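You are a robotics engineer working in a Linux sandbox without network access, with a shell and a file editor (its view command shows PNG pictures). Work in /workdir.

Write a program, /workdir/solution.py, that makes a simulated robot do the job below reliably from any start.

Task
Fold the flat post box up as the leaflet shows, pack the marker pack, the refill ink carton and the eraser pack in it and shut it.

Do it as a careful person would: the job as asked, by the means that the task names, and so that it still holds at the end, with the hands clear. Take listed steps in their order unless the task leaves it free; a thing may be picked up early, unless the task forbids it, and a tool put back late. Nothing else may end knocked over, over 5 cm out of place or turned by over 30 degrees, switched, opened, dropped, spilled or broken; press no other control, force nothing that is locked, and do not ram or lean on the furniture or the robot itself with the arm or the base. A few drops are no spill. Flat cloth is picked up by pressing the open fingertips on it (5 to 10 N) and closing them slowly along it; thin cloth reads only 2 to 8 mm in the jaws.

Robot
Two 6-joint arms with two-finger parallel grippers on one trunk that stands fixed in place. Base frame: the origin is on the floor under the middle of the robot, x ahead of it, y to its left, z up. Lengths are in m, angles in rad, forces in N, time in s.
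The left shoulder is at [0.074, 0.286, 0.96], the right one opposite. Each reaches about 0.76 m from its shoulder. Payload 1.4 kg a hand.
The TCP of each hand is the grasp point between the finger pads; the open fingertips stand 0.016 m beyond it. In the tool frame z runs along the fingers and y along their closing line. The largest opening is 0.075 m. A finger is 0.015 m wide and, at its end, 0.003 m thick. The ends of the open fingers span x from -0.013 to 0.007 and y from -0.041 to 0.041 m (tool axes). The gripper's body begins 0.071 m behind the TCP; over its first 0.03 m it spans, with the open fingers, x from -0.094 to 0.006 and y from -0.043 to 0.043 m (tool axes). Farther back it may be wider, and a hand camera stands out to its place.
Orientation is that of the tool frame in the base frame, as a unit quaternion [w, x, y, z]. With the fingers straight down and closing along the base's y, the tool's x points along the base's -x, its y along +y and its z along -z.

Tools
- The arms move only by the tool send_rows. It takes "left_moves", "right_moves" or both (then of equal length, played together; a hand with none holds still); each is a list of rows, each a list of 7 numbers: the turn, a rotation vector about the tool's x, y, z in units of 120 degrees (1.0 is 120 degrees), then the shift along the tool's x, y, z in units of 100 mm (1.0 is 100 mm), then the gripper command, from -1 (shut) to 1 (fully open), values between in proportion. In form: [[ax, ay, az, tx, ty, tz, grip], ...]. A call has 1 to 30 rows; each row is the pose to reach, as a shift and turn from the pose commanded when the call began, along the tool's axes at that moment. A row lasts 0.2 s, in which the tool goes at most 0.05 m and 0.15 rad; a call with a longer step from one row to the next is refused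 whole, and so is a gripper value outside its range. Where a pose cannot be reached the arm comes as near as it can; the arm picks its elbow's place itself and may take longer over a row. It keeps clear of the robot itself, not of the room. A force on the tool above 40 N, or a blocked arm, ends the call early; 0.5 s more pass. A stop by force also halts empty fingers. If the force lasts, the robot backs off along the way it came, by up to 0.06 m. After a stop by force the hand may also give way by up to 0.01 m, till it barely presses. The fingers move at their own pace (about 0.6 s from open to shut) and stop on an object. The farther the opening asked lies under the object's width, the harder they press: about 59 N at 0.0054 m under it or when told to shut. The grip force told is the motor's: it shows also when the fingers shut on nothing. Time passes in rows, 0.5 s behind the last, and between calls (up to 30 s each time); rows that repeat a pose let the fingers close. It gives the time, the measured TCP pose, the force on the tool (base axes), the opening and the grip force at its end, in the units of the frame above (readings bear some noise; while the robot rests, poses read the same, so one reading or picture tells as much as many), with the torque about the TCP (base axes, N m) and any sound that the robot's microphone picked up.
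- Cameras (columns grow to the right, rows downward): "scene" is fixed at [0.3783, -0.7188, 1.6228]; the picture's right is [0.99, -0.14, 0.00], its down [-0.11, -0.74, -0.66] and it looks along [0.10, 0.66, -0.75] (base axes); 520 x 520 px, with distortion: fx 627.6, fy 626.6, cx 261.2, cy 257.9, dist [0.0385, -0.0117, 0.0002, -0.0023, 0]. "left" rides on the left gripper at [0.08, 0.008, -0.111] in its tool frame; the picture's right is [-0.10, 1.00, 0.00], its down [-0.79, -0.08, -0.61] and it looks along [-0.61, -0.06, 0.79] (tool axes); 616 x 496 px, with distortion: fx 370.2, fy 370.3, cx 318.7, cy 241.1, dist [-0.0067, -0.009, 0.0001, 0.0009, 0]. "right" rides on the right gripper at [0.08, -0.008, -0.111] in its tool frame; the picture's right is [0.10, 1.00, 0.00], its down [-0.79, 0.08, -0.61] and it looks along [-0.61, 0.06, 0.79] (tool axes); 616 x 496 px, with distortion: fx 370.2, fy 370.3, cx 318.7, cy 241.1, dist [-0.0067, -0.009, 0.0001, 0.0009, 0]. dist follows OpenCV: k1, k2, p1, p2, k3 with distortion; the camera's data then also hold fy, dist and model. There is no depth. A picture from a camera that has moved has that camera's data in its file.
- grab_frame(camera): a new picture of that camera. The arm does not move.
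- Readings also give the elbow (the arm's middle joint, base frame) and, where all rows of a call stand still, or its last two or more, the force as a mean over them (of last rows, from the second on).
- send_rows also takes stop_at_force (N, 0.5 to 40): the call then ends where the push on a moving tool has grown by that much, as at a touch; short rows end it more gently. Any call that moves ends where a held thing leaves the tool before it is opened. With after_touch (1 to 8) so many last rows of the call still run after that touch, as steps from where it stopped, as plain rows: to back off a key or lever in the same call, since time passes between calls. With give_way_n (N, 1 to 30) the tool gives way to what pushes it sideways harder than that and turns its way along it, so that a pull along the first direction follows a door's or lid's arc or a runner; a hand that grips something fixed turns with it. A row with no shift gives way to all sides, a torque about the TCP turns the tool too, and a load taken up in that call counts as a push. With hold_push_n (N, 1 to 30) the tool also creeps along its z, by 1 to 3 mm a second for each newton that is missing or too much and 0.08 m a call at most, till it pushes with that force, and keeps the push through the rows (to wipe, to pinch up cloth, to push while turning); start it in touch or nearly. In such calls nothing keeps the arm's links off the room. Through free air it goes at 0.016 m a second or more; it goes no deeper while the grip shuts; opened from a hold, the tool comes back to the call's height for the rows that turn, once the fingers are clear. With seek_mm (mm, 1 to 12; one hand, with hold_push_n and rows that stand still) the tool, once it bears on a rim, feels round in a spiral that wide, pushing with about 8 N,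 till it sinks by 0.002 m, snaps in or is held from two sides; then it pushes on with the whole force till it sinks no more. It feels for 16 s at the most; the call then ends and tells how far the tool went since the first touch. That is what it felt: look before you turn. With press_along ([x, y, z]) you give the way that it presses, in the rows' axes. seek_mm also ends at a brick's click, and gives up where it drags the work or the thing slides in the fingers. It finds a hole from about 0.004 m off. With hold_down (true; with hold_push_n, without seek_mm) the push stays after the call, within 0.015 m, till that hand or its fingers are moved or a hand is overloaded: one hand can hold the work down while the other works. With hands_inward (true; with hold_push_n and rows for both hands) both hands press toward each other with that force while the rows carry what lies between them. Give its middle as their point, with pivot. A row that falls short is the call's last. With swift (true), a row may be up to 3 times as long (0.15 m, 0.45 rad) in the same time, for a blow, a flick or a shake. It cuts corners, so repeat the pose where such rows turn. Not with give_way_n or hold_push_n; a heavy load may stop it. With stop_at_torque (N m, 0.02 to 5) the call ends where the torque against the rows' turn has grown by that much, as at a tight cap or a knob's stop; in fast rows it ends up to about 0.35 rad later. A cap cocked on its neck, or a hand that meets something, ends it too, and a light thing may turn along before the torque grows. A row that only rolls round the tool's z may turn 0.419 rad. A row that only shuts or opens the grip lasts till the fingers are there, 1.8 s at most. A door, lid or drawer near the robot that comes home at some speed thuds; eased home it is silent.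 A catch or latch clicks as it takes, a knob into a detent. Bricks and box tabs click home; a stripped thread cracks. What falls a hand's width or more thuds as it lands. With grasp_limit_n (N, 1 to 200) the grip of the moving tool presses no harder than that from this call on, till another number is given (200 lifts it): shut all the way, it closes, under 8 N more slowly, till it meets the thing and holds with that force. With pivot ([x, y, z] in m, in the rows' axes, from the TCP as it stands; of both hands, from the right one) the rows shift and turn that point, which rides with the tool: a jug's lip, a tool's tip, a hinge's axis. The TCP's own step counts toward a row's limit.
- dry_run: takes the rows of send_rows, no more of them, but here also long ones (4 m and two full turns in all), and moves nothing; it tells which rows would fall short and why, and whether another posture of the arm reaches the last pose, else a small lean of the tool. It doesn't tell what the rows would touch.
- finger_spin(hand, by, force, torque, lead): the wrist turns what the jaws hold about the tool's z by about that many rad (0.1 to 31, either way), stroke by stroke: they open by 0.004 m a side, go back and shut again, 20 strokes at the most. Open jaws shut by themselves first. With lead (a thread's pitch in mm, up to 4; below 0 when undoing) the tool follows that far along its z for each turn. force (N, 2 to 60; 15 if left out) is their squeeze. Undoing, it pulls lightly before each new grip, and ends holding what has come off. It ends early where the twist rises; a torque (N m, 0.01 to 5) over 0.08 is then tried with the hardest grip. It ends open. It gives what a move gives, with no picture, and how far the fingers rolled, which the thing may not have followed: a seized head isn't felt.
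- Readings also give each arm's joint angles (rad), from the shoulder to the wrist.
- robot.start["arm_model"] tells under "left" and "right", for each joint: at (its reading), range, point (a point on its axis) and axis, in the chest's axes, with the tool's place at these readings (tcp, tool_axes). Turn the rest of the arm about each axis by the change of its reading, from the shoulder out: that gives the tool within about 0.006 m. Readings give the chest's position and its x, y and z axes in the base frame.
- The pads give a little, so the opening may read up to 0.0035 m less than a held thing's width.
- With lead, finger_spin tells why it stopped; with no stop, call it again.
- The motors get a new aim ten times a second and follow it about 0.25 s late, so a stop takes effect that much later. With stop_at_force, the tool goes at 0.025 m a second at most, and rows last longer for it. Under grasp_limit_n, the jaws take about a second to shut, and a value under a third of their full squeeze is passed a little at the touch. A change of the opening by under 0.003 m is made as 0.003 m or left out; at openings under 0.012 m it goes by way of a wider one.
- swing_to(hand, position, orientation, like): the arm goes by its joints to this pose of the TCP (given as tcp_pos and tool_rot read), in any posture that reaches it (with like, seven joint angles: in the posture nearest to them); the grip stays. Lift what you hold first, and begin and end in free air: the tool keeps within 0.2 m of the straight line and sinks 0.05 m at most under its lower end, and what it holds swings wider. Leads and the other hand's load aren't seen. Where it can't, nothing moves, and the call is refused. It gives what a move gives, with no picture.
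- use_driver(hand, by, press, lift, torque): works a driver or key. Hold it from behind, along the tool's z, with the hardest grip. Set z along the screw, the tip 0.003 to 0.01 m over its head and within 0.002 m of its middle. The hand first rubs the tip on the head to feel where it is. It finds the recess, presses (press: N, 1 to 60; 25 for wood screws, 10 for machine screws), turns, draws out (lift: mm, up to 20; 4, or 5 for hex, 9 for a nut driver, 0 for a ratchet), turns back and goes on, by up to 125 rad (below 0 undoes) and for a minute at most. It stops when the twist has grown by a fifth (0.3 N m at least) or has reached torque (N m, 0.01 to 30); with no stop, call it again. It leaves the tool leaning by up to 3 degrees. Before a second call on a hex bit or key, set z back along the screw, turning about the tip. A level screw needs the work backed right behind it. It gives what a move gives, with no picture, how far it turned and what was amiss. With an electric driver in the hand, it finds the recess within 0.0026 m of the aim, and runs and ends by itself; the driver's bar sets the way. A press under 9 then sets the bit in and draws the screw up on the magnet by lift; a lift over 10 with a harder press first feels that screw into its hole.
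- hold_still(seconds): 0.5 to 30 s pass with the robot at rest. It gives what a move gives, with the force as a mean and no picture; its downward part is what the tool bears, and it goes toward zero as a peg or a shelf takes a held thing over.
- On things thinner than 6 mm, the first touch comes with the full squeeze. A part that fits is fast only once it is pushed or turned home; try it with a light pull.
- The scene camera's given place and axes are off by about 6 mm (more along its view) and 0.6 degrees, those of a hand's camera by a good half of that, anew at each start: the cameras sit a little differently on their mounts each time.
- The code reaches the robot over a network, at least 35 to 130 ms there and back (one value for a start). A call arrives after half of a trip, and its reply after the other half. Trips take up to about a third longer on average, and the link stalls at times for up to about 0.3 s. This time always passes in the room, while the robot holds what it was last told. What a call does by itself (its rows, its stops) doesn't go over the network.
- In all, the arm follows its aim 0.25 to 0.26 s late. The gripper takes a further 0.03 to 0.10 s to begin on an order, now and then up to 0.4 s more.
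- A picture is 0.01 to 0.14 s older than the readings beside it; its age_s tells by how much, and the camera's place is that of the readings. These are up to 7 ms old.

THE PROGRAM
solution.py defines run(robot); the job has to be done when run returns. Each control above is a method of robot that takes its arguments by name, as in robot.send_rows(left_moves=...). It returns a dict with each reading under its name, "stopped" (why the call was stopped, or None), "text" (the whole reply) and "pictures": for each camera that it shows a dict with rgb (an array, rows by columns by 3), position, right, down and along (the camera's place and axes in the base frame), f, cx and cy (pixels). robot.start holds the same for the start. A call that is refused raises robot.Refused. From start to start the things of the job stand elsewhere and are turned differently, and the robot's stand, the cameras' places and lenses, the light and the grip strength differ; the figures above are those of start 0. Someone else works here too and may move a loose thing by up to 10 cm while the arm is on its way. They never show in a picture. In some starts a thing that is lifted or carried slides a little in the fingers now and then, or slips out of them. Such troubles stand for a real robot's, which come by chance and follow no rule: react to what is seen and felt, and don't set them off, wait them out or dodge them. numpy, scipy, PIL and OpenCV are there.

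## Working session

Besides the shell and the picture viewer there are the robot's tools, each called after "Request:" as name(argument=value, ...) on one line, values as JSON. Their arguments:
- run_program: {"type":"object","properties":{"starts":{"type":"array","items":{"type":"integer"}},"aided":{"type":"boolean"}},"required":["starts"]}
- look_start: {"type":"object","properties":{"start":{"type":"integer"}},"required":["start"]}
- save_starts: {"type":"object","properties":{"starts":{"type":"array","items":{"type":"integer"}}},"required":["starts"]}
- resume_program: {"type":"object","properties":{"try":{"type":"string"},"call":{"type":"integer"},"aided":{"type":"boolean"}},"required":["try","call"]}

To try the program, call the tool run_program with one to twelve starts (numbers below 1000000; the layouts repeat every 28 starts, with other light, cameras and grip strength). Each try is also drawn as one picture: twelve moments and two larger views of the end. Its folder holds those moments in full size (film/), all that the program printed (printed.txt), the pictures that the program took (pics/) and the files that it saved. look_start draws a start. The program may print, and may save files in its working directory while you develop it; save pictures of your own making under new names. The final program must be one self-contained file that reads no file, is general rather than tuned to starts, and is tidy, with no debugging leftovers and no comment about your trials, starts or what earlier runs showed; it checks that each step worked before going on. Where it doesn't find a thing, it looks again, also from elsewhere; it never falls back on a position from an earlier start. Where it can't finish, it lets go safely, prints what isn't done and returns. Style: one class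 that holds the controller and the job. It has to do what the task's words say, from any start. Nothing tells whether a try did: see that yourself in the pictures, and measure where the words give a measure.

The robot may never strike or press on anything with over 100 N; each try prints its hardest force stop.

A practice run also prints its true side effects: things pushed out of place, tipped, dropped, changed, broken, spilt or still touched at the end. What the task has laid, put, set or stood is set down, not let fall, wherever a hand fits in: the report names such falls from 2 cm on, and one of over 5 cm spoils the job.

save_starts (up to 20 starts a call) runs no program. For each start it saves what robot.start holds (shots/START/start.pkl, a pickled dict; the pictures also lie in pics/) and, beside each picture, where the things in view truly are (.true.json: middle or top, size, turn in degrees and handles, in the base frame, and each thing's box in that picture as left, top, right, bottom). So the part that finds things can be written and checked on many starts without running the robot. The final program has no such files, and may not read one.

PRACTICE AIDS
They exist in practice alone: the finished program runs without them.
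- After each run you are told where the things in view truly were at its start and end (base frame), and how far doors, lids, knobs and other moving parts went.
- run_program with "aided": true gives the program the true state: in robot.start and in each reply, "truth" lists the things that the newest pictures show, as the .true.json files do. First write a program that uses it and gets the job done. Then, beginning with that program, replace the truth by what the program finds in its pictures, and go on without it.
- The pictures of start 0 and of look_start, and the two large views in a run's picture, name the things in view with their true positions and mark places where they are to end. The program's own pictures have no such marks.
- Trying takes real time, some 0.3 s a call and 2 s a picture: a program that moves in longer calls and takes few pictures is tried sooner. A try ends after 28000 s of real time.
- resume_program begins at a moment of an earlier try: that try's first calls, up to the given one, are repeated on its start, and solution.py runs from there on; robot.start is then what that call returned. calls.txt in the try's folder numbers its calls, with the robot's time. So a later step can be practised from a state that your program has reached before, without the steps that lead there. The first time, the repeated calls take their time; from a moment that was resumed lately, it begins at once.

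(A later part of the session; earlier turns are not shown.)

```bash
cd /workdir; cat src/c_vision.py
```

```text
    # ------------------------------------------------------------ seeing the box

    def grab(self, camera):
        picture = dict(self.robot.grab_frame(camera=camera)["pictures"][camera], camera=camera)
        if camera in SIDE:
            picture["joints"] = solve(camera, told_pose(picture) @ inv(self.mount[camera]))[0]
            picture["opening"] = self.opening(camera)
            if picture["opening"] > 25 and len(self.mount_shifts[camera]) < 7 and not len(self.load):
                self.mount_shifts[camera].append(self.measure_mount(picture))
                self.mount_error[camera] = np.median(self.mount_shifts[camera], 0)
        return dict(picture, shown=self.unhidden(picture, self.camera_pose(picture)))

    def camera_pose(self, picture, errors=None):
        camera = picture["camera"]
        errors = self.state[ERRORS[camera]] if errors is None else errors
        if camera not in SIDE:
            return told_pose(picture) @ pose(rot(errors[3:]), errors[:3])
        return (self.true_pose(camera, picture["joints"], errors) @ pose(p=self.mount_error[camera])
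                @ self.mount[camera])

    def measure_mount(self, picture):
        """How far a hand's camera sits off its told place, from the outline of the fingers."""
        points, along = [], []
        for s in (-1, 1):
            for a, b, count in zip(FINGER, FINGER[1:], (10, 5, 2, 10, 8)):
                points += list((np.linspace(a, b, count + 2)[1:-1] + V * picture["opening"] / 2) * [1, s, 1])
                along += [unit(b - a) * [s, 1, s]] * count
        points, mount, shift = np.array(points), self.mount[picture["camera"]], np.zeros(3)
        red = cv2.GaussianBlur(picture["rgb"][..., 0].astype("f4"), (0, 0), 0.7)
        for reach in (24, 16, 10, 6, 4, 3, 2):
            pixels, normals = edge_normals(picture, mount, points - shift, np.array(along))
            offsets = np.arange(-reach - 1, reach + 1.01, 0.25)
            profile = sample(red, pixels[:, None] + offsets[:, None] * normals[:, None])
            found = pixels + normals * offsets[4:-4][(profile[:, 8:] - profile[:, :-8]).argmax(1), None]
            shift = least_squares(lambda d: dot(project(picture, mount, points - d) - found, normals),
                                  shift, loss="soft_l1", f_scale=reach / 6).x
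        return shift

    def unhidden(self, picture, camera):
        """Mask of the pixels that the arms don't cover."""
        mask = np.ones(picture["rgb"].shape[:2], "u1")
        for hand in SIDE:
            if hand == picture["camera"]:
                mount = pose(p=self.mount_error[hand]) @ self.mount[hand]
                finger = np.vstack([(-60, 0, -60), FINGER, (TOE, 25, -56), (-40, 25, -60)]) + V * picture["opening"] / 2
                body = [(-1, -62, -61), (-1, 62, -61), (-1, 62, -120), (-1, -62, -120)]
                for outline in (finger, finger * [1, -1, 1], body, *self.load):
                    cv2.fillPoly(mask, [project(picture, mount, outline).astype("i4")], 0)
                continue
            balls = arm_balls(hand, self.box @ self.tool(hand), self.opening(hand))[1]
            balls = np.vstack([balls, np.linspace(balls[-3], 2 * balls[-1] - balls[-3], 7)])  # down the upper arm
            for ball, pixel in zip(balls, project(picture, camera, balls[:, :3])):
                if np.abs(pixel).max() < 1500:
                    radius = 1.1 * ball[3] * picture["f"] / max(apply(inv(camera), ball[:3])[2], 20)
                    cv2.circle(mask, (int(pixel[0]), int(pixel[1])), int(radius), 0, -1)
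        return cv2.erode(mask, np.ones((7, 7), "u1"))

    def features(self, picture, camera):
        """Per pixel: brightness, two tints, likeness to the card, and whether it is unhidden."""
        r, g, b = cv2.split(cv2.GaussianBlur(picture["rgb"].astype("f4"), (0, 0), 0.7))
        mask = picture["shown"].astype("f4")
        layers = np.dstack([g, (g - r) / (g + r + 30), (b - g) / (b + g + 30), mask])
        poses = self.box @ panel_poses(self.state[FOLDS])[EDGES[:, 0].astype(int)]
        faces = np.einsum("nij,nj->ni", poses[:, :3], np.c_[EDGES[:, 1:3] - 20 * EDGES[:, 3:5], np.ones((len(EDGES), 2))])
        seen = sample(layers, project(picture, camera, faces)[None])[0]
        seen = seen[(seen[:, 3] > 0.99) & (seen[:, 0] > 25) & (seen[:, 0] < 245)]
        if len(seen) < 20:
            return None
        card = np.median(seen[seen[:, 1] >= np.percentile(seen[:, 1], 30)], 0)
        layers = (layers[..., :3] - card[:3]) / [card[0], 0.17, 0.33]
        like = np.exp(-0.5 * (layers[..., 1] / 0.2) ** 2 - 0.5 * (layers[..., 2] / 0.25) ** 2)
        like *= np.clip((layers[..., 0] + 0.7) / 0.2, 0, 1)
        return np.dstack([layers, like, mask]).astype("f4")

    def rough_fit(self, picture, camera, features):
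        """Searches the place of the box, then hinge after hinge, as far as they are in doubt."""
        shrink = 2 if picture["camera"] in SIDE else 1
        small = cv2.resize(features, None, fx=1 / shrink, fy=1 / shrink, interpolation=cv2.INTER_AREA)
        grid = np.dstack(np.meshgrid(np.arange(small.shape[1]), np.arange(small.shape[0])))
        votes = []
        for angle in np.arange(16) * np.pi / 8:
            normal = np.array([np.cos(angle), np.sin(angle)])
            strength = edge_strength(sample(small, grid - normal), sample(small, grid + normal))
            strength = np.minimum(strength / 0.25, 1) ** 2 * sample(small[..., 3], grid - 2 * normal)
            strength = np.mean([sample(strength.astype("f4"), grid + k * normal[::-1] * [1, -1])
                                for k in (-4, -2, 0, 2, 4)], 0)
            votes.append(cv2.blur(cv2.dilate(strength, np.ones((3, 3), "u1")), (3, 3)) - 0.25 * small[..., 4])
        votes = np.pad(votes, ((0, 0), (1, 1), (1, 1)))

        def score(points, along, outward):
            pixels = project(picture, camera, points)
            normals = (project(picture, camera, points + along) - pixels)[..., ::-1] * [1, -1]
            normals *= np.sign(dot(project(picture, camera, points + outward) - pixels, normals))[..., None]
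            way = np.round(np.arctan2(normals[..., 1], normals[..., 0]) * 8 / np.pi).astype(int) % 16
            cell = np.clip((pixels + 0.5) // shrink + 1, 0, np.array(votes.shape[:0:-1]) - 1).astype(int)
            return votes[way, cell[..., 1], cell[..., 0]].sum(-1)

        def known_cuts():
            *edges, panel = visible_cuts(on_table(*guess[PLACE]) @ panel_poses(guess[FOLDS]), camera[:3, 3])
            return [values[~CARRIED[panel][:, unsure].any(1)] for values in edges]

        guess, spread = self.state[:FOLDS.stop].copy(), np.sqrt(np.diag(self.doubt))
        unsure = spread[FOLDS] > 4
        if spread[:2].max() > 3:
            points, along, outward = known_cuts()
            steps = np.arange(-2.5 * spread[0], 2.5 * spread[0] + 1, max(2.5, spread[0] / 8))
            shifts = np.array([(x, y, 0) for x in steps for y in steps])
            best, start = -np.inf, guess[PLACE].copy()
            for turn in np.arange(-2.5 * spread[2], 2.5 * spread[2] + 0.5, max(1.3, spread[2] / 6)):
                T = about(self.box[:3, 3], UP, turn)
                total = 2 * score(apply(T, points[::2]) + shifts[:, None], along[::2] @ T[:3, :3].T, outward[::2] @ T[:3, :3].T)
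                total -= dot(shifts, shifts) / spread[0] ** 2 + (turn / spread[2]) ** 2
                if total.max() > best:
                    best, guess[PLACE] = total.max(), start + shifts[total.argmax()] + UP * turn
        for k in np.flatnonzero(unsure):
            i, unsure[k] = FOLDS.start + k, False
            angles = self.state[i] + np.arange(-3 * spread[i], 3 * spread[i] + 1, 1.5 if CARRIED[:, k].sum() > 3 else 2.5)
            totals = []
            for guess[i] in angles:
                totals.append(score(*known_cuts()) - 0.3 * ((guess[i] - self.state[i]) / spread[i]) ** 2)
            guess[i] = angles[np.argmax(totals)]
        return guess

    def fit(self, picture):
        """Updates the state from the cut edges in a picture. Returns how well each point on them matches."""
        start, errors = self.camera_pose(picture), ERRORS[picture["camera"]]
        features = self.features(picture, start)
        if features is None:
            return np.zeros(1)
        # The fit works on the box's state and a small motion of the camera.
        link = np.vstack([np.eye(FOLDS.stop, len(self.state)), np.zeros((6, len(self.state)))])
        for i, nudge in enumerate(np.eye(errors.stop - errors.start) * 0.1):
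            change = inv(start) @ self.camera_pose(picture, self.state[errors] + nudge)
            link[-6:, errors.start + i] = np.r_[change[:3, 3], turn_of(change)] / 0.1
        noise = np.r_[[1e-4] * FOLDS.stop, np.array([0.5] * 3 + [0.02] * 3) * (1 if "joints" in picture else 0.02)]
        prior = link @ self.doubt @ link.T + np.diag(noise)
        stiffness = np.linalg.inv(prior)
        delta = np.r_[self.rough_fit(picture, start, features) - self.state[:FOLDS.stop], np.zeros(6)]
        for width in (20, 12, 7, 4, 2.5, 1.5, 1, 1)[0 if np.trace(prior[-3:, -3:]) > 4 else 3:]:
            now, camera = self.state[:FOLDS.stop] + delta[:-6], start @ pose(rot(delta[-3:]), delta[-6:-3])
            poses = on_table(*now[PLACE]) @ panel_poses(now[FOLDS])
            edges = visible_cuts(poses, camera[:3, 3])
            shown = sample(features[..., 4], project(picture, camera, edges[0])[None])[0] > 0.99
            if shown.sum() < 30:
                return np.zeros(1)
            points, along, outward, panel = (values[shown] for values in edges)
            pixels, normals = edge_normals(picture, camera, points, along)
            normals *= np.sign(dot(project(picture, camera, points + outward) - pixels, normals))[:, None]
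            offsets = np.arange(-2 * width - 5, 2 * width + 5.01, 0.5)
            profile = np.mean([sample(features, project(picture, camera, points + k * along)[:, None]
                                      + offsets[:, None] * normals[:, None]) for k in (-1.5, 0, 1.5)], 0)
            strength = edge_strength(profile[:, 3:-7], profile[:, 7:-3])
            peaks = (strength[:, 1:-1] >= strength[:, :-2]) & (strength[:, 1:-1] > strength[:, 2:])
            peaks = peaks * np.minimum(strength[:, 1:-1] / 0.15, 1) ** 2 * profile[:, :-12, 3]
            slope = np.stack([dot(project(picture, camera, points + 0.1 * e) - pixels, normals) / 0.1
                              for e in np.eye(3)], 1)
            pivots = [(poses[0, :3, 3], UP)]
            pivots += [(apply(T, PANELS[h][1]), T[:3, :3] @ PANELS[h][2]) for h, T in zip(HINGES, poses[1:])]
            pivots += [(camera[:3, 3], -axis) for axis in camera[:3, :3].T]
            turns = np.radians([dot(slope, np.cross(axis, points - origin)) for origin, axis in pivots]).T
            J = np.c_[slope[:, :2], turns[:, 0], turns[:, 1:-3] * CARRIED[panel], -slope @ camera[:3, :3], turns[:, -3:]]
            variance = width ** 2 + 0.3 * dot(slope, slope)
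            change = np.zeros_like(delta)
            for _ in range(4):
                weights = peaks * np.exp(-0.5 * (offsets[6:-6] - (J @ change)[:, None]) ** 2 / variance[:, None])
                misses = weights @ offsets[6:-6] / (weights.sum(1) + 1e-9)
                match = weights.sum(1) / (weights.sum(1) + 0.15)
                share = np.bincount(panel, match, len(NAMES)) / (np.bincount(panel, None, len(NAMES)) + 2)
                pull = J.T * (match * (share[panel] > 0.3) / variance / 4)
                change = np.linalg.solve(pull @ J + stiffness, pull @ misses - stiffness @ delta)
            delta += change
        if match.mean() < MATCH:
            return np.zeros(1)
        gain = self.doubt @ link.T @ stiffness
        self.state += gain @ delta
        self.doubt -= gain @ (prior - np.linalg.inv(pull @ J + stiffness)) @ gain.T
        self.doubt = (self.doubt + self.doubt.T) / 2
        return match

    def look(self, camera, *guesses, earlier=()):
        """Fits the box to a new picture, from whichever guess at its hinges suits that and the earlier ones
        best, and searches farther round if none suits well. Returns the share of the edges found, or 0."""
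        self.picture = self.grab(camera)
        pictures, before = [self.picture, *earlier], (self.state, self.doubt)

        def attempt(guess, order, moved=False):
            self.state, self.doubt = map(np.copy, before)
            self.expect_folds(13, **guess)
            if moved:
                self.expect_place(42)
            matches = {i: self.fit(pictures[i]) for i in order}
            score = sum((match - MATCH).sum() for match in matches.values())
            score = (0.6 * score - 8 if moved else score) - 1.5 * (guess in guesses[1:])
            return score, matches[0].mean(), guess, self.state, self.doubt

        best = max(starmap(attempt, product(guesses or [{}], permutations(range(len(pictures))))), key=itemgetter(0))
        if best[1] < 0.6:
            best = max(best, attempt(best[2], [0], True), key=itemgetter(0))
        _, match, _, self.state, self.doubt = best
        self.match = match
        return match

    def top_view(self, pictures):
        """Colours of the map's cells, each from the scene picture in which the arms are farthest from
        it or else from a hand's, and whether they are seen at all."""
        views, rooms = [], []
        for picture in pictures:
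            pixels = project(picture, self.camera_pose(picture), MAP)
            views.append(sample(cv2.GaussianBlur(picture["rgb"].astype("f4"), (0, 0), 1.0), pixels))
            room = sample(np.pad(distance_transform_edt(picture["shown"])[4:-4, 4:-4], 4).astype("f4"), pixels)
            rooms.append(np.minimum(room, 9.5) if picture["camera"] in SIDE else room)
        return np.choose(np.argmax(rooms, 0)[..., None], views), np.max(rooms, 0) > 9

    def find_blank(self, view, seen):
        """The blank is warm in colour like the table, but less red."""
        r, g, b = cv2.split(view)
        warm, green = seen & (r > 1.08 * b + 4), (g - r) / (g + r + 10)
        wood = np.percentile(green[warm], 35)
        evidence = warm * np.clip((green - wood) / 0.06, 0, 1)
        self.expect_place(6, best_place(evidence, [panel[3] for panel in PANELS.values()], range(-180, 180, 4)))

    def map_table(self, view, shown, seen):
        """Finds the table's front edge and the tray; whatever else is not bare wood may be tall."""
        r, g, b = cv2.split(view)
        blank = stamp([panel[3] for panel in PANELS.values()], self.state[PLACE]) > 0
        warmth = (r - b) / (r + b + 10)
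        warm = (warmth > np.median(warmth[blank & seen]) - 0.1) & (r > 0.3 * np.median(r[blank & seen]))
        edge = MAP[..., 0] - MAP[np.argmax((warm & seen).sum(1) > 0.6 * seen.sum(1) + 10), 0, 0]
        felt = ~warm & (edge > 0) & (g > 1.15 * r) & (g < np.median(g[blank & seen]))
        evidence = shown * (felt + 2 * sum(painted(view, name) for name in GOODS) - 0.5 * warm)
        self.tray = best_place(evidence, [rectangle(*TRAY)], range(0, 180, 5))
        tray = distance_from(stamp([rectangle(*TRAY)], self.tray) > 0)
        other = binary_fill_holes(seen & ~warm & ~blank & (edge > 40) & (tray > 40))
        tall = distance_from(binary_opening(other, iterations=4))
        self.ground = np.dstack([edge, np.minimum(tray, tall), tall])

    def survey(self):
        """Looks at the table with the arms in several postures, and finds the blank and the free room."""
        for swings in ((-0.85, 0.3), (-0.5, 0.5), (-1.1, 0.0)):
            views = []
            for swing in swings:
                for hand in SIDE:
                    self.travel(hand, (forward(hand, np.r_[swing, PARKED[1:]])[0], [OPEN]), np.eye(4))
                views.append(self.grab("scene"))
            self.find_blank(*self.top_view(views))
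            seen = [self.look(camera) for camera in ERRORS]
            if np.count_nonzero(seen) > 1:
                return self.map_table(*self.top_view(views + [self.grab(hand) for hand in SIDE]), self.top_view(views)[1])
        raise RuntimeError("could not find the flat box")

    def lying(self, places):
        """Frames under goods that lie at these places: on the tray, or else on the card or the table."""
        T = on_table(*np.transpose(places))
        on_tray = (np.abs(apply(inv(on_table(*self.tray)), T[..., :3, 3])) < np.array(TRAY) / 2 + 15).all(-1)
        T[..., 2, 3] += TRAY[2] if on_tray.mean() > 0.5 else CARD
        return T

    def spot(self, name, picture):
        """Fits one of the goods to the pixels that have its colour or are white. Returns whether it was seen."""
        camera, rgb = self.camera_pose(picture), cv2.GaussianBlur(picture["rgb"].astype("f4"), (0, 0), 0.7)
        shown = picture["shown"]
        paint = (painted(rgb, name) * shown).astype("f4")
        edge, _, tall = self.room(MAP)
        heat = cv2.GaussianBlur(sample(paint, project(picture, camera, MAP + 18 * UP)) * (edge > 0) * (tall > 0), (0, 0), 5)
        if heat.max() < 0.07:
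            return False
        place = np.r_[MAP[np.unravel_index(heat.argmax(), MAP_SIZE)][:2], 0]
        around = rgb[cv2.dilate(paint, np.ones((41, 41))) > cv2.dilate(paint, np.ones((9, 9)))]
        pale = rgb[..., 2] > np.maximum(min(1.35 * np.median(around[:, 2]), 235), 0.87 * rgb[..., 1])
        pale &= ~np.any([painted(rgb, other) for other in GOODS], 0)
        evidence = shown * cv2.morphologyEx(np.select([paint > 0, pale], [1, 0.4], -0.5), cv2.MORPH_CLOSE, np.ones((3, 3)))
        for reach, turn, count in ((GOODS[name][0] / 4, 90, 19), (12, 15, 7), (6, 7, 7), (3, 3, 7), (1.5, 1.5, 7)):
            steps = np.linspace(-reach, reach, 7)
            places = place + np.array(list(product(steps, steps, np.linspace(-turn, turn, count))))
            corners = np.einsum("nij,kj->nki", self.lying(places)[:, :3], np.c_[CORNERS * GOODS[name], np.ones(8)])
            total, _ = coverage(evidence, project(picture, camera, corners))
            place = places[total.argmax()]
        visible, area = coverage(shown, project(picture, camera, corners[[total.argmax()]]))
        if total.max() < 0.24 * max(visible[0], area[0] / 2):
            return False
        self.goods[name] = place
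        return True

    def peer(self, hand, point):
        """Brings a hand's camera over a point on the table."""
        out = from_base(hand, point)
        T = pose(stance(bearing(out)), (*point[:2] - out + unit(out) * np.clip(np.hypot(*out) - 70, 240, 430), 0))
        self.park(OTHER[hand])
        self.travel(hand, (self.raised(hand, T, TABLE + 190), [OPEN]), np.eye(4))

    def refind(self, *guesses):
        """Looks for the box with the arms out of the way, and then from above."""
        self.hands_off()
        for hand in SIDE:
            self.park(hand)
        self.expect_place()
        guesses = guesses or ({}, *self.guesses)
        seen = [self.picture] if self.look("scene", *guesses) else []
        for i, hand in enumerate(sorted(SIDE, key=lambda hand: -SIDE[hand] * self.box[1, 3])):
            self.peer(hand, self.box[:3, 3])
            if any(guesses):
                self.expect_place()
            if self.look(hand, *guesses, earlier=seen[i:] * any(guesses)):
                return
        if not seen:
            raise RuntimeError("lost sight of the box")

    def inspect(self, hand, panel, *guesses):
        """Looks at what a step has made of a panel's hinges; from elsewhere too if that stays in doubt."""
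        hinges, self.guesses = CARRIED[NAMES.index(panel)], list(filter(None, guesses))
        self.expect_place()
        for camera in (hand, "scene"):
            if self.look(camera, *guesses) > 0.55 and hinges @ self.doubt[FOLDS, FOLDS] @ hinges < 36:
                return
        self.refind(*guesses)

    def seek(self, name):
        """Looks for one of the goods over the tray, round the box and all over the table."""
        for point in (self.goods.get(name, self.tray), self.box[:3, 3], self.tray):
            for hand in sorted(SIDE, key=lambda hand: -SIDE[hand] * point[1]):
                self.peer(hand, point)
                if self.spot(name, self.grab(hand)) or self.spot(name, self.grab("scene")):
                    return
        raise RuntimeError("could not find the " + name)
```

```bash
cd /workdir; cat src/c_zplan.py
```

```text
    # ------------------------------------------------------------ choosing how and where

    def ease(self, hand, poses, forces, opening):
        """Room to the joints' limits and to things for tool poses, and the balls of the arm as it
        is and as it is commanded."""
        errors = self.state[ERRORS[hand]]
        poses, offsets = pose(p=(*-errors[6:8], 0)) @ poses, np.radians(errors[:6])
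        margin, balls = arm_balls(hand, poses, opening, offsets)
        led_margin, led_balls = arm_balls(hand, led(hand, poses, forces, offsets), opening) if np.any(forces) else (margin, balls)
        room = np.minimum(300 * np.minimum(margin, led_margin) - 10, np.minimum(off_body(balls), off_body(led_balls)))
        balls = balls + (*errors[6:8], 0, 0)
        tips = balls[..., [0, len(FINGER_BALLS)], :]
        ground = np.where(tips[..., 2] < TABLE + 20, self.room(tips)[0], np.inf).min(-1)
        room = np.min([room, ground, self.clearance(balls), thrust(hand, poses[..., 3], forces)], 0)
        return room, np.array([balls, led_balls])

    def leeway(self, way, boxes):
        """How much room an arm has for its strokes, for each pose of the box."""
        room = 720 - np.linalg.norm(from_base(way.hand, boxes @ way.keys[0][0, :, 3]), axis=1)
        if way.holds:
            points = np.einsum("nij,kj->nki", boxes, [(*point, 1) for point in {hold.point for hold in way.holds}])
            room = np.minimum(room, np.minimum(firmness(OTHER[way.hand], points), self.room(points)[0] - 10).max(1))
        for T, force, opening in zip(*way.keys):
            open_ = room > 0
            room[open_] = np.minimum(room[open_], self.ease(way.hand, boxes[open_] @ T, boxes[open_, :3, :3] @ force, opening)[0])
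        return room

    def best_way(self, ways, place, spare=8):
        """The cheapest of the ways that can be done at that place, and a hold for the other hand.
        A hand that holds the blank already keeps its hold."""
        box, rated = on_table(*place), []
        for way in ways:
            if not self.hold or (way.hand != self.helper and self.hold.point in [hold.point for hold in way.holds]):
                ease, balls, push = self.rate(way, box)
                if ease > spare:
                    rated.append((way.cost - min(ease, 50) / 50, len(rated), way, balls.reshape(2, -1, 4), COUNTER * push))
        standing = self.box_balls(box)
        standing = standing[standing[:, 2] > TABLE + 10]
        for _, _, way, balls, push in sorted(rated):
            if not way.holds:
                return way, None
            holds = [self.hold] if self.hold else way.holds
            poses = box @ np.array([[pose(hold.R, hold.point + z * UP - TIP * hold.R[:, 2]) for z in (0, 70)] for hold in holds])
            ease, helper = self.ease(OTHER[way.hand], poses, np.array([(-UP * hold.force - push, 0 * UP) for hold in holds]), 0)
            leeway = np.min([ease.min(1), self.room(poses[:, 0, :3, 3])[0] - 10, firmness(OTHER[way.hand], poses[:, 0, :3, 3]),
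                             gap(helper[0, :, 0], standing) + [0.3 * spare + 2 * hold.point[2] for hold in holds]], 0)
            fit = leeway > spare
            apart = (gap(helper[:, fit, 0], balls[:, None]).T - ARMS_APART).min(1)
            leeway[fit] = np.minimum(leeway[fit], apart)
            i = np.argmax(np.minimum(leeway, 45) - 40 * poses[:, 0, 2, 2] * (leeway > spare))
            if leeway[i] > spare and (not way.sequels or self.sequel(way, box)[1] > spare):
                return way, holds[i]
        return None, None

    def footing(self, boxes):
        """How far the box stays from the things on the table, and its base from the table's edge."""
        points = self.box_balls(np.eye(4))[::2]
        edge, low, _ = self.room(np.einsum("nij,kj->nki", boxes, points))
        return np.minimum(low.min(1), edge[:, (np.abs(points[:, :2]) < [64, 94]).all(1)].min(1) + 10)

    def approach(self, hand, strokes, height=HOVER, blind=False, guesses=()):
        """Hovers over the start of the strokes and looks. Returns whether the hand got there and
        the box is where it was."""
        hover, place = shifted(next(iter(strokes.values()))[0], UP * height), self.state[PLACE].copy()
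        if not (self.travel(hand, hover) and (self.look(hand, *guesses) or blind)) or np.abs(self.state[PLACE] - place).max() > 30:
            return False
        arrived = self.move({hand: [hover]}, step=6)
        self.settle(hand)
        return arrived

    def carry(self, way, places):
        """Slides the box through these places."""
        hand, strokes = way.hand, way.strokes
        self.park(OTHER[hand])
        if not self.approach(hand, strokes):
            return self.refind()
        T, effort = strokes["hold"][-1]
        T = pose(p=3 * UP * (effort[3] == 0)) @ T
        self.move({hand: strokes["hold"] + [(T, effort)] + [(inv(self.box) @ on_table(*place) @ T, effort) for place in places[1:]]}, 18)
        self.expect_place(6 - effort[3], places[-1])
        self.move({hand: strokes["release"]}, 18)
        if not self.look(hand):
            self.refind()

    def prepare(self, ways, later=()):
        """Moves the box if it must, sets the helping hand on it and hovers with the working one."""
        sure, spare = False, 8
        for _ in range(9):
            way, hold = self.best_way(ways, self.state[PLACE], spare)
            if self.hold and not way:
                self.hands_off()
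                continue
            if not way:
                spare = self.relocate(ways, later) / 2
                continue
            self.log("way", way.name, way.hand, next(iter(way.strokes.values()))[0][0][:3, 2], *([np.array(hold.point[:2]), hold.R[:, 2]] if hold and not self.hold else []))
            if not self.hold:
                self.park(way.hand if hold else OTHER[way.hand])
            if hold and not self.hold and self.approach(OTHER[way.hand], holding(*hold), 65, sure):
                self.helper, self.hold = OTHER[way.hand], hold
                self.move({self.helper: holding(*hold)["hold"]}, PACE["hold"])
                self.expect_place()
            if hold is self.hold and self.approach(way.hand, way.strokes, blind=sure):
                return way
            self.refind()
            sure, spare = True, spare + 8 * sure
        raise RuntimeError("could not bring the box within reach")

    def work(self, hand, path, step=12.0):
        """Moves one hand while the other, if it holds the blank, leans against its push."""
        paths = {hand: path}
        if self.hold:
            T = inv(self.box) @ self.true_pose(self.helper, self.joints[self.helper])
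            paths[self.helper] = [(T, aim(T[:3, :3], UP, self.hold.shut, -UP * self.hold.force - push[1:4] * [COUNTER, COUNTER, 0])[1])
                                  for _, push in path]
        return self.move(paths, step)

    def let_go(self):
        """Takes the helping hand off the blank."""
        if self.hold:
            path = holding(*self.hold)["release"]
            self.move({self.helper: path}, 14, self.true_pose(self.helper, self.joints[self.helper]) @ inv(path[0][0]))
            self.helper = self.hold = None
            self.expect_place()

    def perform(self, hand, strokes):
        """Runs the strokes from the hover and leaves the hand in free air. Returns whether all went well."""
        through, gain = self.move({hand: [shifted(next(iter(strokes.values()))[0], 6 * UP)]}), 1.0
        for key, path in strokes.items():
            if key in ("push", "rock", "prise"):
                path = [self.bearing_down(hand, waypoint, gain) for waypoint in path]
            through = through and (self.bend(hand, path, last=4) if key == "bend" else self.work(hand, path, PACE.get(key, 12)))
            # The jaws' motor bears half of a push on one finger, and tells it without the friction of the arm.
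            felt = 2 * self.reading[hand + "_grip_force"]
            checks = {"grip": self.opening(hand) > 0.8, "push": felt > 1.2, "rock": felt > 1.2,
                      "prise": "bend" not in strokes or self.fingertips(hand)[2] < 70}
            through = through and checks.get(key, True)
            self.tell(key, hand, cam=hand)
            if not through:
                self.retreat(hand)
                break
            if key == "push":
                gain = np.clip(PRISE / felt, 0.78, 1.15)
        self.settle(hand)
        return through

    def fingertips(self, hand):
        return apply(self.tool(hand), TIP * UP)

    def retreat(self, hand, rise=60):
        """Stops pushing, lets go and rises from wherever the hand is."""
        here = self.tool(hand), self.effort[hand]
        self.work(hand, [shifted(here, UP * height, max(self.opening(hand), 30)) for height in (1, 2, 4, rise)])

    def relocate(self, ways, later, away=False):
        """Moves the box to a place where one of the ways can be done, and the later ones too if
        possible, or else to a place from which it gets there with another grip. Returns the room there."""
        steps = np.indices(2 * MOST_STEPS + 1).reshape(3, -1).T - MOST_STEPS
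        places = self.state[PLACE] + steps * STEP
        boxes, handles = on_table(*places.T), self.handles()
        footing, grips = self.footing(boxes), np.zeros((len(steps), len(handles)), "i1")
        for i, handle in enumerate(handles):
            free = (footing > min(footing[len(steps) // 2] - 3, 12)) & ((handle.name == "wall") | (steps[:, 2] == 0))
            grips[free, i] = np.clip(self.leeway(handle, boxes[free]), 0, 50)

        def room_from(start):
            """The room that each handle has on the straight way to each place."""
            cells = np.rint(np.linspace(start + 0 * steps, steps, 12)).astype(int) + MOST_STEPS
            return grips[np.ravel_multi_index(cells.T, 2 * MOST_STEPS + 1)].min(1)

        steps, places, boxes, footing = [values[(footing > 15) & grips.any(1)] for values in (steps, places, boxes, footing)]
        room = room_from(0)
        direct = room.max(1)
        leeways = [np.array([self.leeway(way, boxes) for way in options]) for options in [ways, *later]]
        for spare in (16, 8, 3):
            cost = np.linalg.norm(steps, axis=1) / 16 - np.minimum(footing, 40) / 40 + (direct < 12)
            cost += 3 * away * (np.abs(steps).max(1) < 3)
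            for i, (options, leeway) in enumerate(zip([ways, *later], leeways)):
                costs = np.array([[way.cost] for way in options]) + 2 - np.minimum(leeway, 50) / 25
                cost += np.where(leeway > spare, costs, 2.5 if i else np.inf).min(0) * 0.7 ** i
            for n in range(min(150, np.isfinite(cost).sum())):
                best = cost.argmin()
                via = np.minimum(direct, room_from(steps[best]).max(1))
                stop = best if direct[best] >= 12 else np.minimum(via, footing).argmax()
                if via[stop] >= 12 and self.best_way(ways, places[best], spare)[0]:
                    handle = handles[np.argmax(np.where(room[stop] >= 12, room[stop] / 25 - [h.cost for h in handles], -9))]
                    self.log("carry to", places[stop].round(), handle.hand, spare, n, places[best].round() if stop != best else "")
                    if steps[stop].any():
                        self.carry(handle, np.linspace(self.state[PLACE], places[stop], 12))
                    return spare
                cost += 0.5 * (np.abs(steps - steps[best]).max(1) < 3)
                cost[best] = np.inf
        raise RuntimeError("found no place where the arms reach the " + ways[0].name)

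    def rate(self, way, box):
        """The room that a way has, the balls of the arm along it, and its hardest level push."""
        keys, forces, opening = way.keys
        forces = forces @ box[:3, :3].T
        ease, balls = self.ease(way.hand, box @ keys, forces, opening)
        return ease.min(), balls, forces[np.hypot(*forces.T[:2]).argmax()] * [1, 1, 0]

    def sequel(self, way, box):
        """The best of a way's sequels, and the room that it has."""
        T, effort = sum(way.strokes.values(), [])[-1]
        first = self.ease(way.hand, box @ T, box[:3, :3] @ effort[1:4], effort[0])[1]
        rooms = []
        for sequel in way.sequels:
            ease, balls, _ = self.rate(sequel, box)
            rooms.append(min(ease, 40, *gap(balls, first[:, None]).min(1) - ARMS_APART))
        best = np.argmax([room - sequel.cost * (room > 20) for room, sequel in zip(rooms, way.sequels)])
        return way.sequels[best], rooms[best]

    def handles(self):
        """The ways to take hold of the box to slide it; only a grip on a wall can turn it too."""
        sides = [s for which, s in SIDE.items() if self.angle(which + " side") > 70 and self.chain("lid").sum() < 75]
        grips = grip_holds([(0, 91.5 * s, 25) for s in sides], 0) + grip_holds([(-58, 0, 28)], 0, 90) * (self.clicks >= 2)
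        holds = {"wall": grips, "base": press_holds([(30, 0)], 8)[::7] * (len(sides) < 2 and self.clicks < 2)}
        return [way_of(name, hand, holding(*hold), 3 * hold.R[2, 2] + 2 * (name == "base"))
                for hand, name in product(SIDE, holds) for hold in holds[name]]

    def hands_off(self):
        """The hands leave in the reverse order of their coming, so that neither is in the other's way."""
        if self.hold:
            self.park(OTHER[self.helper])
            self.let_go()

    def bend(self, hand, path, most=75.0, axes=1, step=8, last=2):
        """Follows a path against a stiff crease. Returns whether there was no stop."""
        return all(self.work(hand, [point], step) and self.insist(hand, last if point is path[-1] else 2 * point[1][1:].any(), most, axes)
                   for point in path)

    def bearing_down(self, hand, waypoint, gain):
        """An arm that pushes away from its shoulder tends to rise, and one that pushes toward it to dig in."""
        T, effort = waypoint
        out = unit((T[:3, 3] - apply(inv(self.box), (60, 300 * SIDE[hand], 0)))[:2])
        push = gain * effort[1:3]
        return T, np.r_[effort[0], push, effort[3] - 0.48 * push @ out, gain * effort[4:]]
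```

```bash
cd /workdir; cat src/d_fold.py src/e_pack.py
```

```text
    # ------------------------------------------------------------ folding

    def flat_ways(self, name):
        """Ways to raise a side, the front or the back. An edge that lies on the table is prised up first."""
        ways, last = [], LAST.get(name, name)
        for along in {"front": (-20, 20), "back": (-40, 0, 40)}.get(name, (-30, 0, 30)):
            hinge, axis, out, length = hinge_line(name, along)
            flat = apply(self.panel(last), hinge + out * length)[2] < (11 if name in LAST else 18)
            depths = {"front": (50, 70, 90), "back": (45, 65)}.get(name, (125, 150))
            holds = press_holds([hinge + axis * a - out * depth for a in (-20, 0, 20) for depth in depths], 22)
            holds = holds * (not self.packed) + SIDE_GRIPS * (name in LAST)
            for heading, pitch in product(bearing(axis) + [0, 180], (8, 24, 40)):
                R, strokes = stance(heading, pitch), prising(name, along, stance(heading)) if flat else {}
                if name not in LAST:
                    strokes.update(list(bending(name, along, R, 50 if flat else self.angle(name)).items())[int(flat):])
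                elif not flat:
                    strokes = (lifting if name == "back" else erecting)(along, R, *self.chain(last))
                elif pitch != 24:
                    continue
                ways += [way_of(name, hand, strokes, abs(pitch - 20) / 100 + abs(along) / 200, holds) for hand in SIDE]
        return ways

    def ear_ways(self, name):
        which, end, _ = name.split()
        holds = press_holds(list(product((85, 150, 205) if end == "front" else (-85, -145), (-60, 0, 60))), 10)
        return [way_of(name, hand, swinging(which, end, stance(heading, pitch)), pitch / 50, FRONT_GRIPS if self.clicks >= 2 else holds)
                for hand in SIDE for heading in (0, 180) for pitch in (0, 15)]

    def fold_ear(self, way):
        self.fold(way, [PANELS[way.name][0], way.name], (85, 85), (85, 35), (85, -15))

    def shut_ways(self):
        ways = []
        for hand, along in product(SIDE, (-40, 0, 40)):
            tucks = [way_of("flap", OTHER[hand], tucking(along + aside, stance(heading, pitch)), pitch / 5 + abs(aside) / 2)
                     for aside, heading, pitch in product((-15, 0, 15), (90, -90), (0, 15, 30))]
            ways += [way_of("lid", hand, shutting(along, stance(heading, pitch), self.angle("back"), self.angle("lid")),
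                            pitch / 100 + abs(along) / 40, RIM_PRESSES, tucks) for heading, pitch in product((90, -90), (0, 25))]
        return ways

    def roll_ways(self, name):
        now, ways = (self.angle("front"), self.angle("top") + self.angle("inner")), []
        for hand, side in product(SIDE, (-1, 1)):
            presses = [way_of("top", OTHER[hand], pressing(-60 * side, rot(V, -inward) @ rot(U, lean * side) @ stance(heading)),
                              abs(inward - 8) / 3 + lean / 8)
                       for heading, inward, lean in product(range(0, 360, 45), (0, 12, 25), (0, 20, 40)) if not (lean and heading % 90)]
            ways += [way_of(name, hand, rolling(22 * side, stance(heading, pitch), *now), pitch / 200, ROLL_GRIPS, presses)
                     for heading, pitch in product((90, -90), (0, 20, 40))]
        return ways

    def roll(self, way):
        """One hand doubles the front wall over the ears and keeps it so; the other presses its tabs home."""
        hand, squeeze = way.hand, way.strokes["squeeze"]
        self.clicks = 0
        over = self.bend(hand, way.strokes["bend"], 45)
        self.extra[hand] *= 0
        self.tell("over", hand, cam=hand)
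        over = over and self.bend(hand, way.strokes["roll"], 25, VERTICAL) and self.fingertips(hand)[2] < 48
        self.extra[hand] *= 0
        self.tell("roll", hand, cam=hand)
        for lower in (0, 5, 8):
            if over and self.opening(hand) > 12 and self.fingertips(hand)[0] > -70:
                self.work(hand, [(pose(p=-lower * UP) @ T, effort) for T, effort in squeeze], 8)
                self.tell("squeeze", hand, cam=hand)
        if np.abs(self.fingertips(hand)[::2] - (-58, 16)).max() < 18:
            self.let_go()
            for shift in (-3, -8, 2, -12, 6):
                if self.clicks < 2 and 5 < self.opening(hand) < 14:
                    self.press_tabs(way, shift)
        self.retreat(hand, 75)
        self.settle(hand)
        if self.clicks >= 2:
            self.expect_folds(1, front=89.5, top=84, inner=95)
            self.expect_place()
            self.look(hand)
        else:
            outcomes = (52, 40, 55), (52, 10, 15), (89, 80, 98)
            self.refind(*(dict(zip(("front", "top", "inner"), angles)) for angles in outcomes))

    def shut(self):
        """One hand brings the lid over; the other holds the box, then tucks the flap in."""
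        outcomes = (88, 96, 84), *product((55, 30, 10), (25, 55), (48,))
        closed, *ajar = (dict(zip(("back", "lid", "flap", *WINGS), (*angles, (92, 7), (92, 7)))) for angles in outcomes)
        for _ in range(6):
            with suppress(RuntimeError):
                self.fold_lid(10)
            self.guesses = ajar
            way = self.prepare(self.shut_ways())
            self.log(self.n, "== shut")
            tuck = self.bring_lid_over(way.hand, way.strokes) and self.catch_flap(way)
            self.move({way.hand: way.strokes["leave"]}, 9)
            home = bool(tuck) and self.tuck_flap(way, tuck)
            self.refind(*[closed] * home, *ajar)
            if home and self.chain("lid").sum() > 165 and not any(self.spot(name, self.picture) for name in GOODS):
                return
        raise RuntimeError("the lid does not stay shut")

    def chain(self, name):
        """The angles of the hinges that carry a panel."""
        return self.state[FOLDS][CARRIED[NAMES.index(name)]]

    def wing_ways(self, name):
        holds = BASE_PRESSES * (not self.packed) + FRONT_GRIPS
        return [way_of(name, hand, pulling(name, 5, stance(flip, pitch), *self.chain(name)), pitch / 100, holds)
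                for hand, flip, pitch in product(SIDE, (0, 180), (5, 22, 38))]

    def fold_wing(self, way):
        self.fold(way, ["back", "lid", way.name], (8, 12, 88), (8, 12, 25))

    def repeat(self, names, ways_for, act, done):
        """Works on these things till each is done. Each further try prefers another way and is judged
        more leniently, and after three tries the box is moved."""
        tried, last = {name: [] for name in names}, None
        while todo := [name for name in names if not done(name, 2 * max(len(tried[name]) - 1, 0))]:
            if max(len(tried[name]) for name in todo) >= 9:
                raise RuntimeError("failed with the " + " and the ".join(todo))
            options = [[way._replace(cost=way.cost + tried[name].count(i) / 2) for i, way in enumerate(ways_for(name))]
                       for name in todo]
            if last in todo and len(tried[last]) % 3 == 0:
                self.hands_off()
                self.relocate(options[todo.index(last)], (), away=True)
            way = self.prepare(sum(options, []), options if len(todo) > 1 else ())
            last = way.name
            tried[last] += [i for ways in options for i, option in enumerate(ways) if option is way]
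            self.log(self.n, "==", way.name)
            act(way)
        self.guesses = ()

    def beyond(self, least, hinge=None):
        return lambda name, slack: self.angle(hinge or name) > least - slack

    def fold_walls(self):
        self.repeat([which + " side" for which in SIDE], self.flat_ways, self.fold_side, self.beyond(80))
        self.repeat([name for name in NAMES if "ear" in name], self.ear_ways, self.fold_ear, self.beyond(76))
        self.repeat(["front"], self.flat_ways, self.fold_end, self.beyond(35))
        self.repeat(["inner"], self.roll_ways, self.roll, lambda *_: self.clicks >= 2)

    def fold_lid(self, slack=0):
        self.repeat(["back"], self.flat_ways, self.fold_end, self.beyond(42 - slack, "flap"))
        self.repeat(WINGS, self.wing_ways, self.fold_wing, self.beyond(84 - slack))

    def bring_lid_over(self, hand, strokes):
        self.work(hand, strokes["enter"] + strokes["raise"], 8)
        self.bend(hand, strokes["bend"], 30)
        self.reading = self.robot.hold_still(seconds=6)
        self.tell("half", hand, self.helper)
        self.extra[hand] *= 0
        return self.work(hand, strokes["slide"], 6)

    def tuck_flap(self, way, tuck):
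        """Returns whether the fingers end up on a lid that is down."""
        hand, strokes, T = tuck.hand, tuck.strokes, way.strokes["fence"][-1][0]
        self.move({way.hand: way.strokes["fence"]}, 9)
        self.helper, self.hold = way.hand, Hold(tuple(apply(T, TIP * UP)), T[:3, :3], 18, OPEN, OPEN)
        self.tell("fence", way.hand, hand)
        self.bend(hand, strokes["bend"], 25, VERTICAL, 5)
        self.tell("tuck", hand)
        self.extra[hand] *= 0
        self.work(hand, strokes["hop"], 8)
        self.tell("hop", hand)
        self.work(hand, strokes["press"], 5)
        self.insist(hand, 2, 20, VERTICAL)
        self.tell("home", hand)
        home = bool(38 < self.fingertips(hand)[2] < 55)
        self.reading = self.robot.hold_still(seconds=20 if home else 0.5)
        self.work(hand, strokes["release"])
        self.settle(hand)
        return home

    def fold(self, way, hinges, *outcomes):
        """Does a step and looks which outcome it had, if any; the first one is the wanted one."""
        through = self.perform(way.hand, way.strokes)
        self.inspect(way.hand, hinges[-1], *(dict(zip(hinges, angles)) for angles in (*outcomes, ())[::1 if through else -1]))
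        if not through:
            self.hands_off()

    def fold_side(self, way):
        ears = [name for name in HINGES if PANELS[name][0] == way.name]
        self.fold(way, [*ears, way.name], (-15, -15, 80), (0, 0, 35))

    def fold_end(self, way):
        hinges = [hinge for hinge in HINGES if carries(hinge, LAST[way.name])]
        if "prise" in way.strokes:
            way.strokes["release"] = [shifted(way.strokes["prise"][-1], height * UP) for height in (0, 50)]
            self.fold(way, hinges, (10, 10, 5), (35, 25, 5))
        else:
            self.fold(way, hinges, (45, 15, 8) if way.name == "front" else (8, 10, 50), self.chain(hinges[-1]) + 10)

    def press_tabs(self, way, shift):
        """The inner half of the wall can sink into its slots whenever the jaws that hold it ease off."""
        hand, presser = way.hand, OTHER[way.hand]
        # The jaws have the wall in their middle, and so tell where it is.
        self.expect_place(4, self.state[PLACE] + self.box[:3, 0] * (self.fingertips(hand)[0] + 58))
        self.expect_folds(4, front=89, top=72, inner=108, **{f"{which} {part}": 89 for which in SIDE for part in ("side", "front ear")})
        strokes = self.sequel(way, self.box)[0].strokes
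        if not self.approach(presser, strokes, 35, blind=True):
            return
        frame = self.box @ pose(p=shift * U)
        self.move({presser: strokes["land"]}, 6, frame)
        self.tell("land", presser, cam=hand)
        for waypoint in strokes["press"]:
            if self.clicks < 2 and self.fingertips(presser)[2] > 36 and self.move({presser: [waypoint]}, 6, frame):
                self.set_jaws(hand, 13)
                self.tell("seat", presser, hand, cam=hand)
                if self.clicks < 2:
                    self.set_jaws(hand, 0)
        self.move({presser: [shifted((self.tool(presser), self.effort[presser]), height * UP) for height in (3, 55)]})
        self.settle(presser)

    def catch_flap(self, way):
        """The hand that held the box takes the lid over by its flap. Returns the way in which it does."""
        self.tell("slid", way.hand, self.helper)
        self.let_go()
        u, _, z = self.fingertips(way.hand)
        self.expect_place(3)
        self.expect_folds(3, back=85, lid=95 - np.degrees(np.arctan2(z - 53, 66 - u)), flap=(self.angle("flap"), 6))
        tuck = self.sequel(way, self.box)[0]
        if not self.approach(tuck.hand, tuck.strokes, 25, guesses=({}, {"back": (88, 3), "lid": (44, 8)})):
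            return None
        self.move({tuck.hand: tuck.strokes["touch"]}, 6, self.box @ pose(p=flap_spot(*self.chain("flap")) - flap_spot(*AJAR)))
        self.tell("touch", tuck.hand)
        self.move({tuck.hand: tuck.strokes["catch"]}, 4)
        self.tell("catch", tuck.hand)
        return tuck

    def check_ears(self):
        """A back ear that has been nudged outward would jam the back wall."""
        ears = [which + " back ear" for which in SIDE]
        self.refind({ear: (85, 6) for ear in ears})
        with suppress(RuntimeError):
            self.repeat(ears, self.ear_ways, self.fold_ear, self.beyond(82))


    # ------------------------------------------------------------ packing

    def best_pick(self, name, hand, pitch):
        """The strokes that pick one of the goods up with the least lean, and the room that they have."""
        frame, now, rated = self.lying(self.goods[name]), self.box @ self.tool(hand), []
        for heading, lean in product((0, 180), (0, -8, 8, -16, 16)):
            strokes = picking(name, stance(heading, pitch, lean))
            poses = frame @ [strokes[key][0][0] for key in ("grip", "lift", "view")]
            room = 300 * solve(hand, poses, np.radians(self.state[ERRORS[hand]][:6]))[1].min() - 10
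            rated.append((min(room, 20) - abs(lean) / 2 + 3 * poses[0, :3, 0] @ now[:3, 0], room, strokes))
        return max(rated, key=itemgetter(0))[1:]

    def fetch(self, name):
        """Finds one of the goods and gets it within reach. Returns the room to pick it up, by hand and pitch."""
        for _ in range(4):
            self.seek(name)
            rooms = {(hand, pitch): self.best_pick(name, hand, pitch)[0] for hand, pitch in product(SIDE, (8, 22, 38))}
            point = self.lying(self.goods[name])[:3, 3]
            hand = "left" if point[1] > 0 else "right"
            out = from_base(hand, point)
            if max(rooms.values()) > 0:
                return rooms
            path, frame = drawing(name, np.hypot(*out)), pose(rot(UP, bearing(out)), point)
            self.log(self.n, "DRAW", hand, np.hypot(*out), max(rooms.values()))
            if 500 < np.hypot(*out) < 715 and self.travel(hand, path[0], frame):
                self.move({hand: path[1:]}, 8, frame)
                self.settle(hand)
        raise RuntimeError(f"the {name} lies out of reach")

    def pack_ways(self, name):
        rooms = self.fetch(name)
        return [way_of(name, hand, placing(name, stance(heading, pitch)), pitch / 50)
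                for (hand, pitch), heading in product(rooms, (90, -90)) if rooms[hand, pitch] >= min(12, max(rooms.values()))]

    def pick(self, name, hand, pitch):
        """Follows one of the goods till it lies right under the hand, and lifts it."""
        for _ in range(4):
            place = self.goods[name]
            room, strokes = self.best_pick(name, hand, pitch)
            if not (room > -8 and self.travel(hand, strokes["view"][0], self.lying(place)) and self.spot(name, self.grab(hand))):
                return False
            if np.hypot(*(self.goods[name] - place)[:2]) < 7:
                break
        strokes, frame = self.best_pick(name, hand, pitch)[1], self.lying(self.goods[name])
        reached = self.move({hand: strokes["reach"]}, 8, frame)
        self.limit_grip(hand, GRIP_FORCE)
        self.tell("reach %s" % apply(inv(frame) @ self.box, self.fingertips(hand)), cam=hand)
        self.load = apply(inv(strokes["grip"][0][0]), CORNERS * np.add(GOODS[name], 10) - 5 * UP)[np.array(FACES)]
        return reached and self.move({hand: strokes["grip"] + strokes["lift"]}, 12, frame) and self.holds(name, hand)

    def holds(self, name, hand):
        return GOODS[name][2] - 6 < self.opening(hand) < GOODS[name][1] + 4

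    def inside(self, name):
        """Whether one of the goods lies in the box and leaves room for the wings and the flap."""
        corners = apply(inv(self.box) @ self.lying(self.goods[name]), CORNERS * GOODS[name])
        return (np.abs(corners[:, :2] - (5, 0)) < (62, 87)).all()

    def pack(self, way):
        name, hand, strokes = way[:3]
        held = self.pick(name, hand, np.degrees(np.arccos(-strokes["lower"][0][0][2, 2])))
        if held:
            for height in (40, 60, 50):
                if self.approach(hand, strokes, height):
                    break
                self.look("scene")
            held = self.holds(name, hand) and self.move({hand: strokes["lower"]}, 7) and self.holds(name, hand)
            self.tell("lower", hand, cam=hand)
            self.move({hand: strokes["release"]}, 9)
        else:
            self.retreat(hand)
        self.load = ()
        self.settle(hand)
        self.limit_grip(hand)
        if held:
            self.refind()
            self.packed = {good for good in self.packed | {name} if not self.spot(good, self.picture) or self.inside(good)}

    def pack_goods(self):
        for name in [*GOODS] * 3:
            if name not in self.packed:
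                self.hands_off()
                self.repeat([name], self.pack_ways, self.pack, lambda good, _: good in self.packed)

    # ------------------------------------------------------------ the job

    def stand_clear(self):
        for hand in SIDE:
            if hand != self.helper and self.fingertips(hand)[2] < 55:
                self.retreat(hand)
        self.hands_off()
        for hand in [*SIDE] * 2:
            self.park(hand)

    def run(self):
        steps = {"finding the flat box": self.survey, "folding the walls": self.fold_walls,
                 "folding the lid's flap and wings": self.fold_lid, "checking the back ears": self.check_ears,
                 "packing the goods": self.pack_goods, "shutting the box": self.shut}
        try:
            for what in list(steps):
                steps[what]()
                del steps[what]
            print("The box is folded, packed and shut.")
        except (RuntimeError, self.robot.Refused) as trouble:
            print(f"Stopped: {trouble}. Not done: {', '.join(steps)}.")
        finally:
            self.stand_clear()


def run(robot):
    BoxPacker(robot).run()
```

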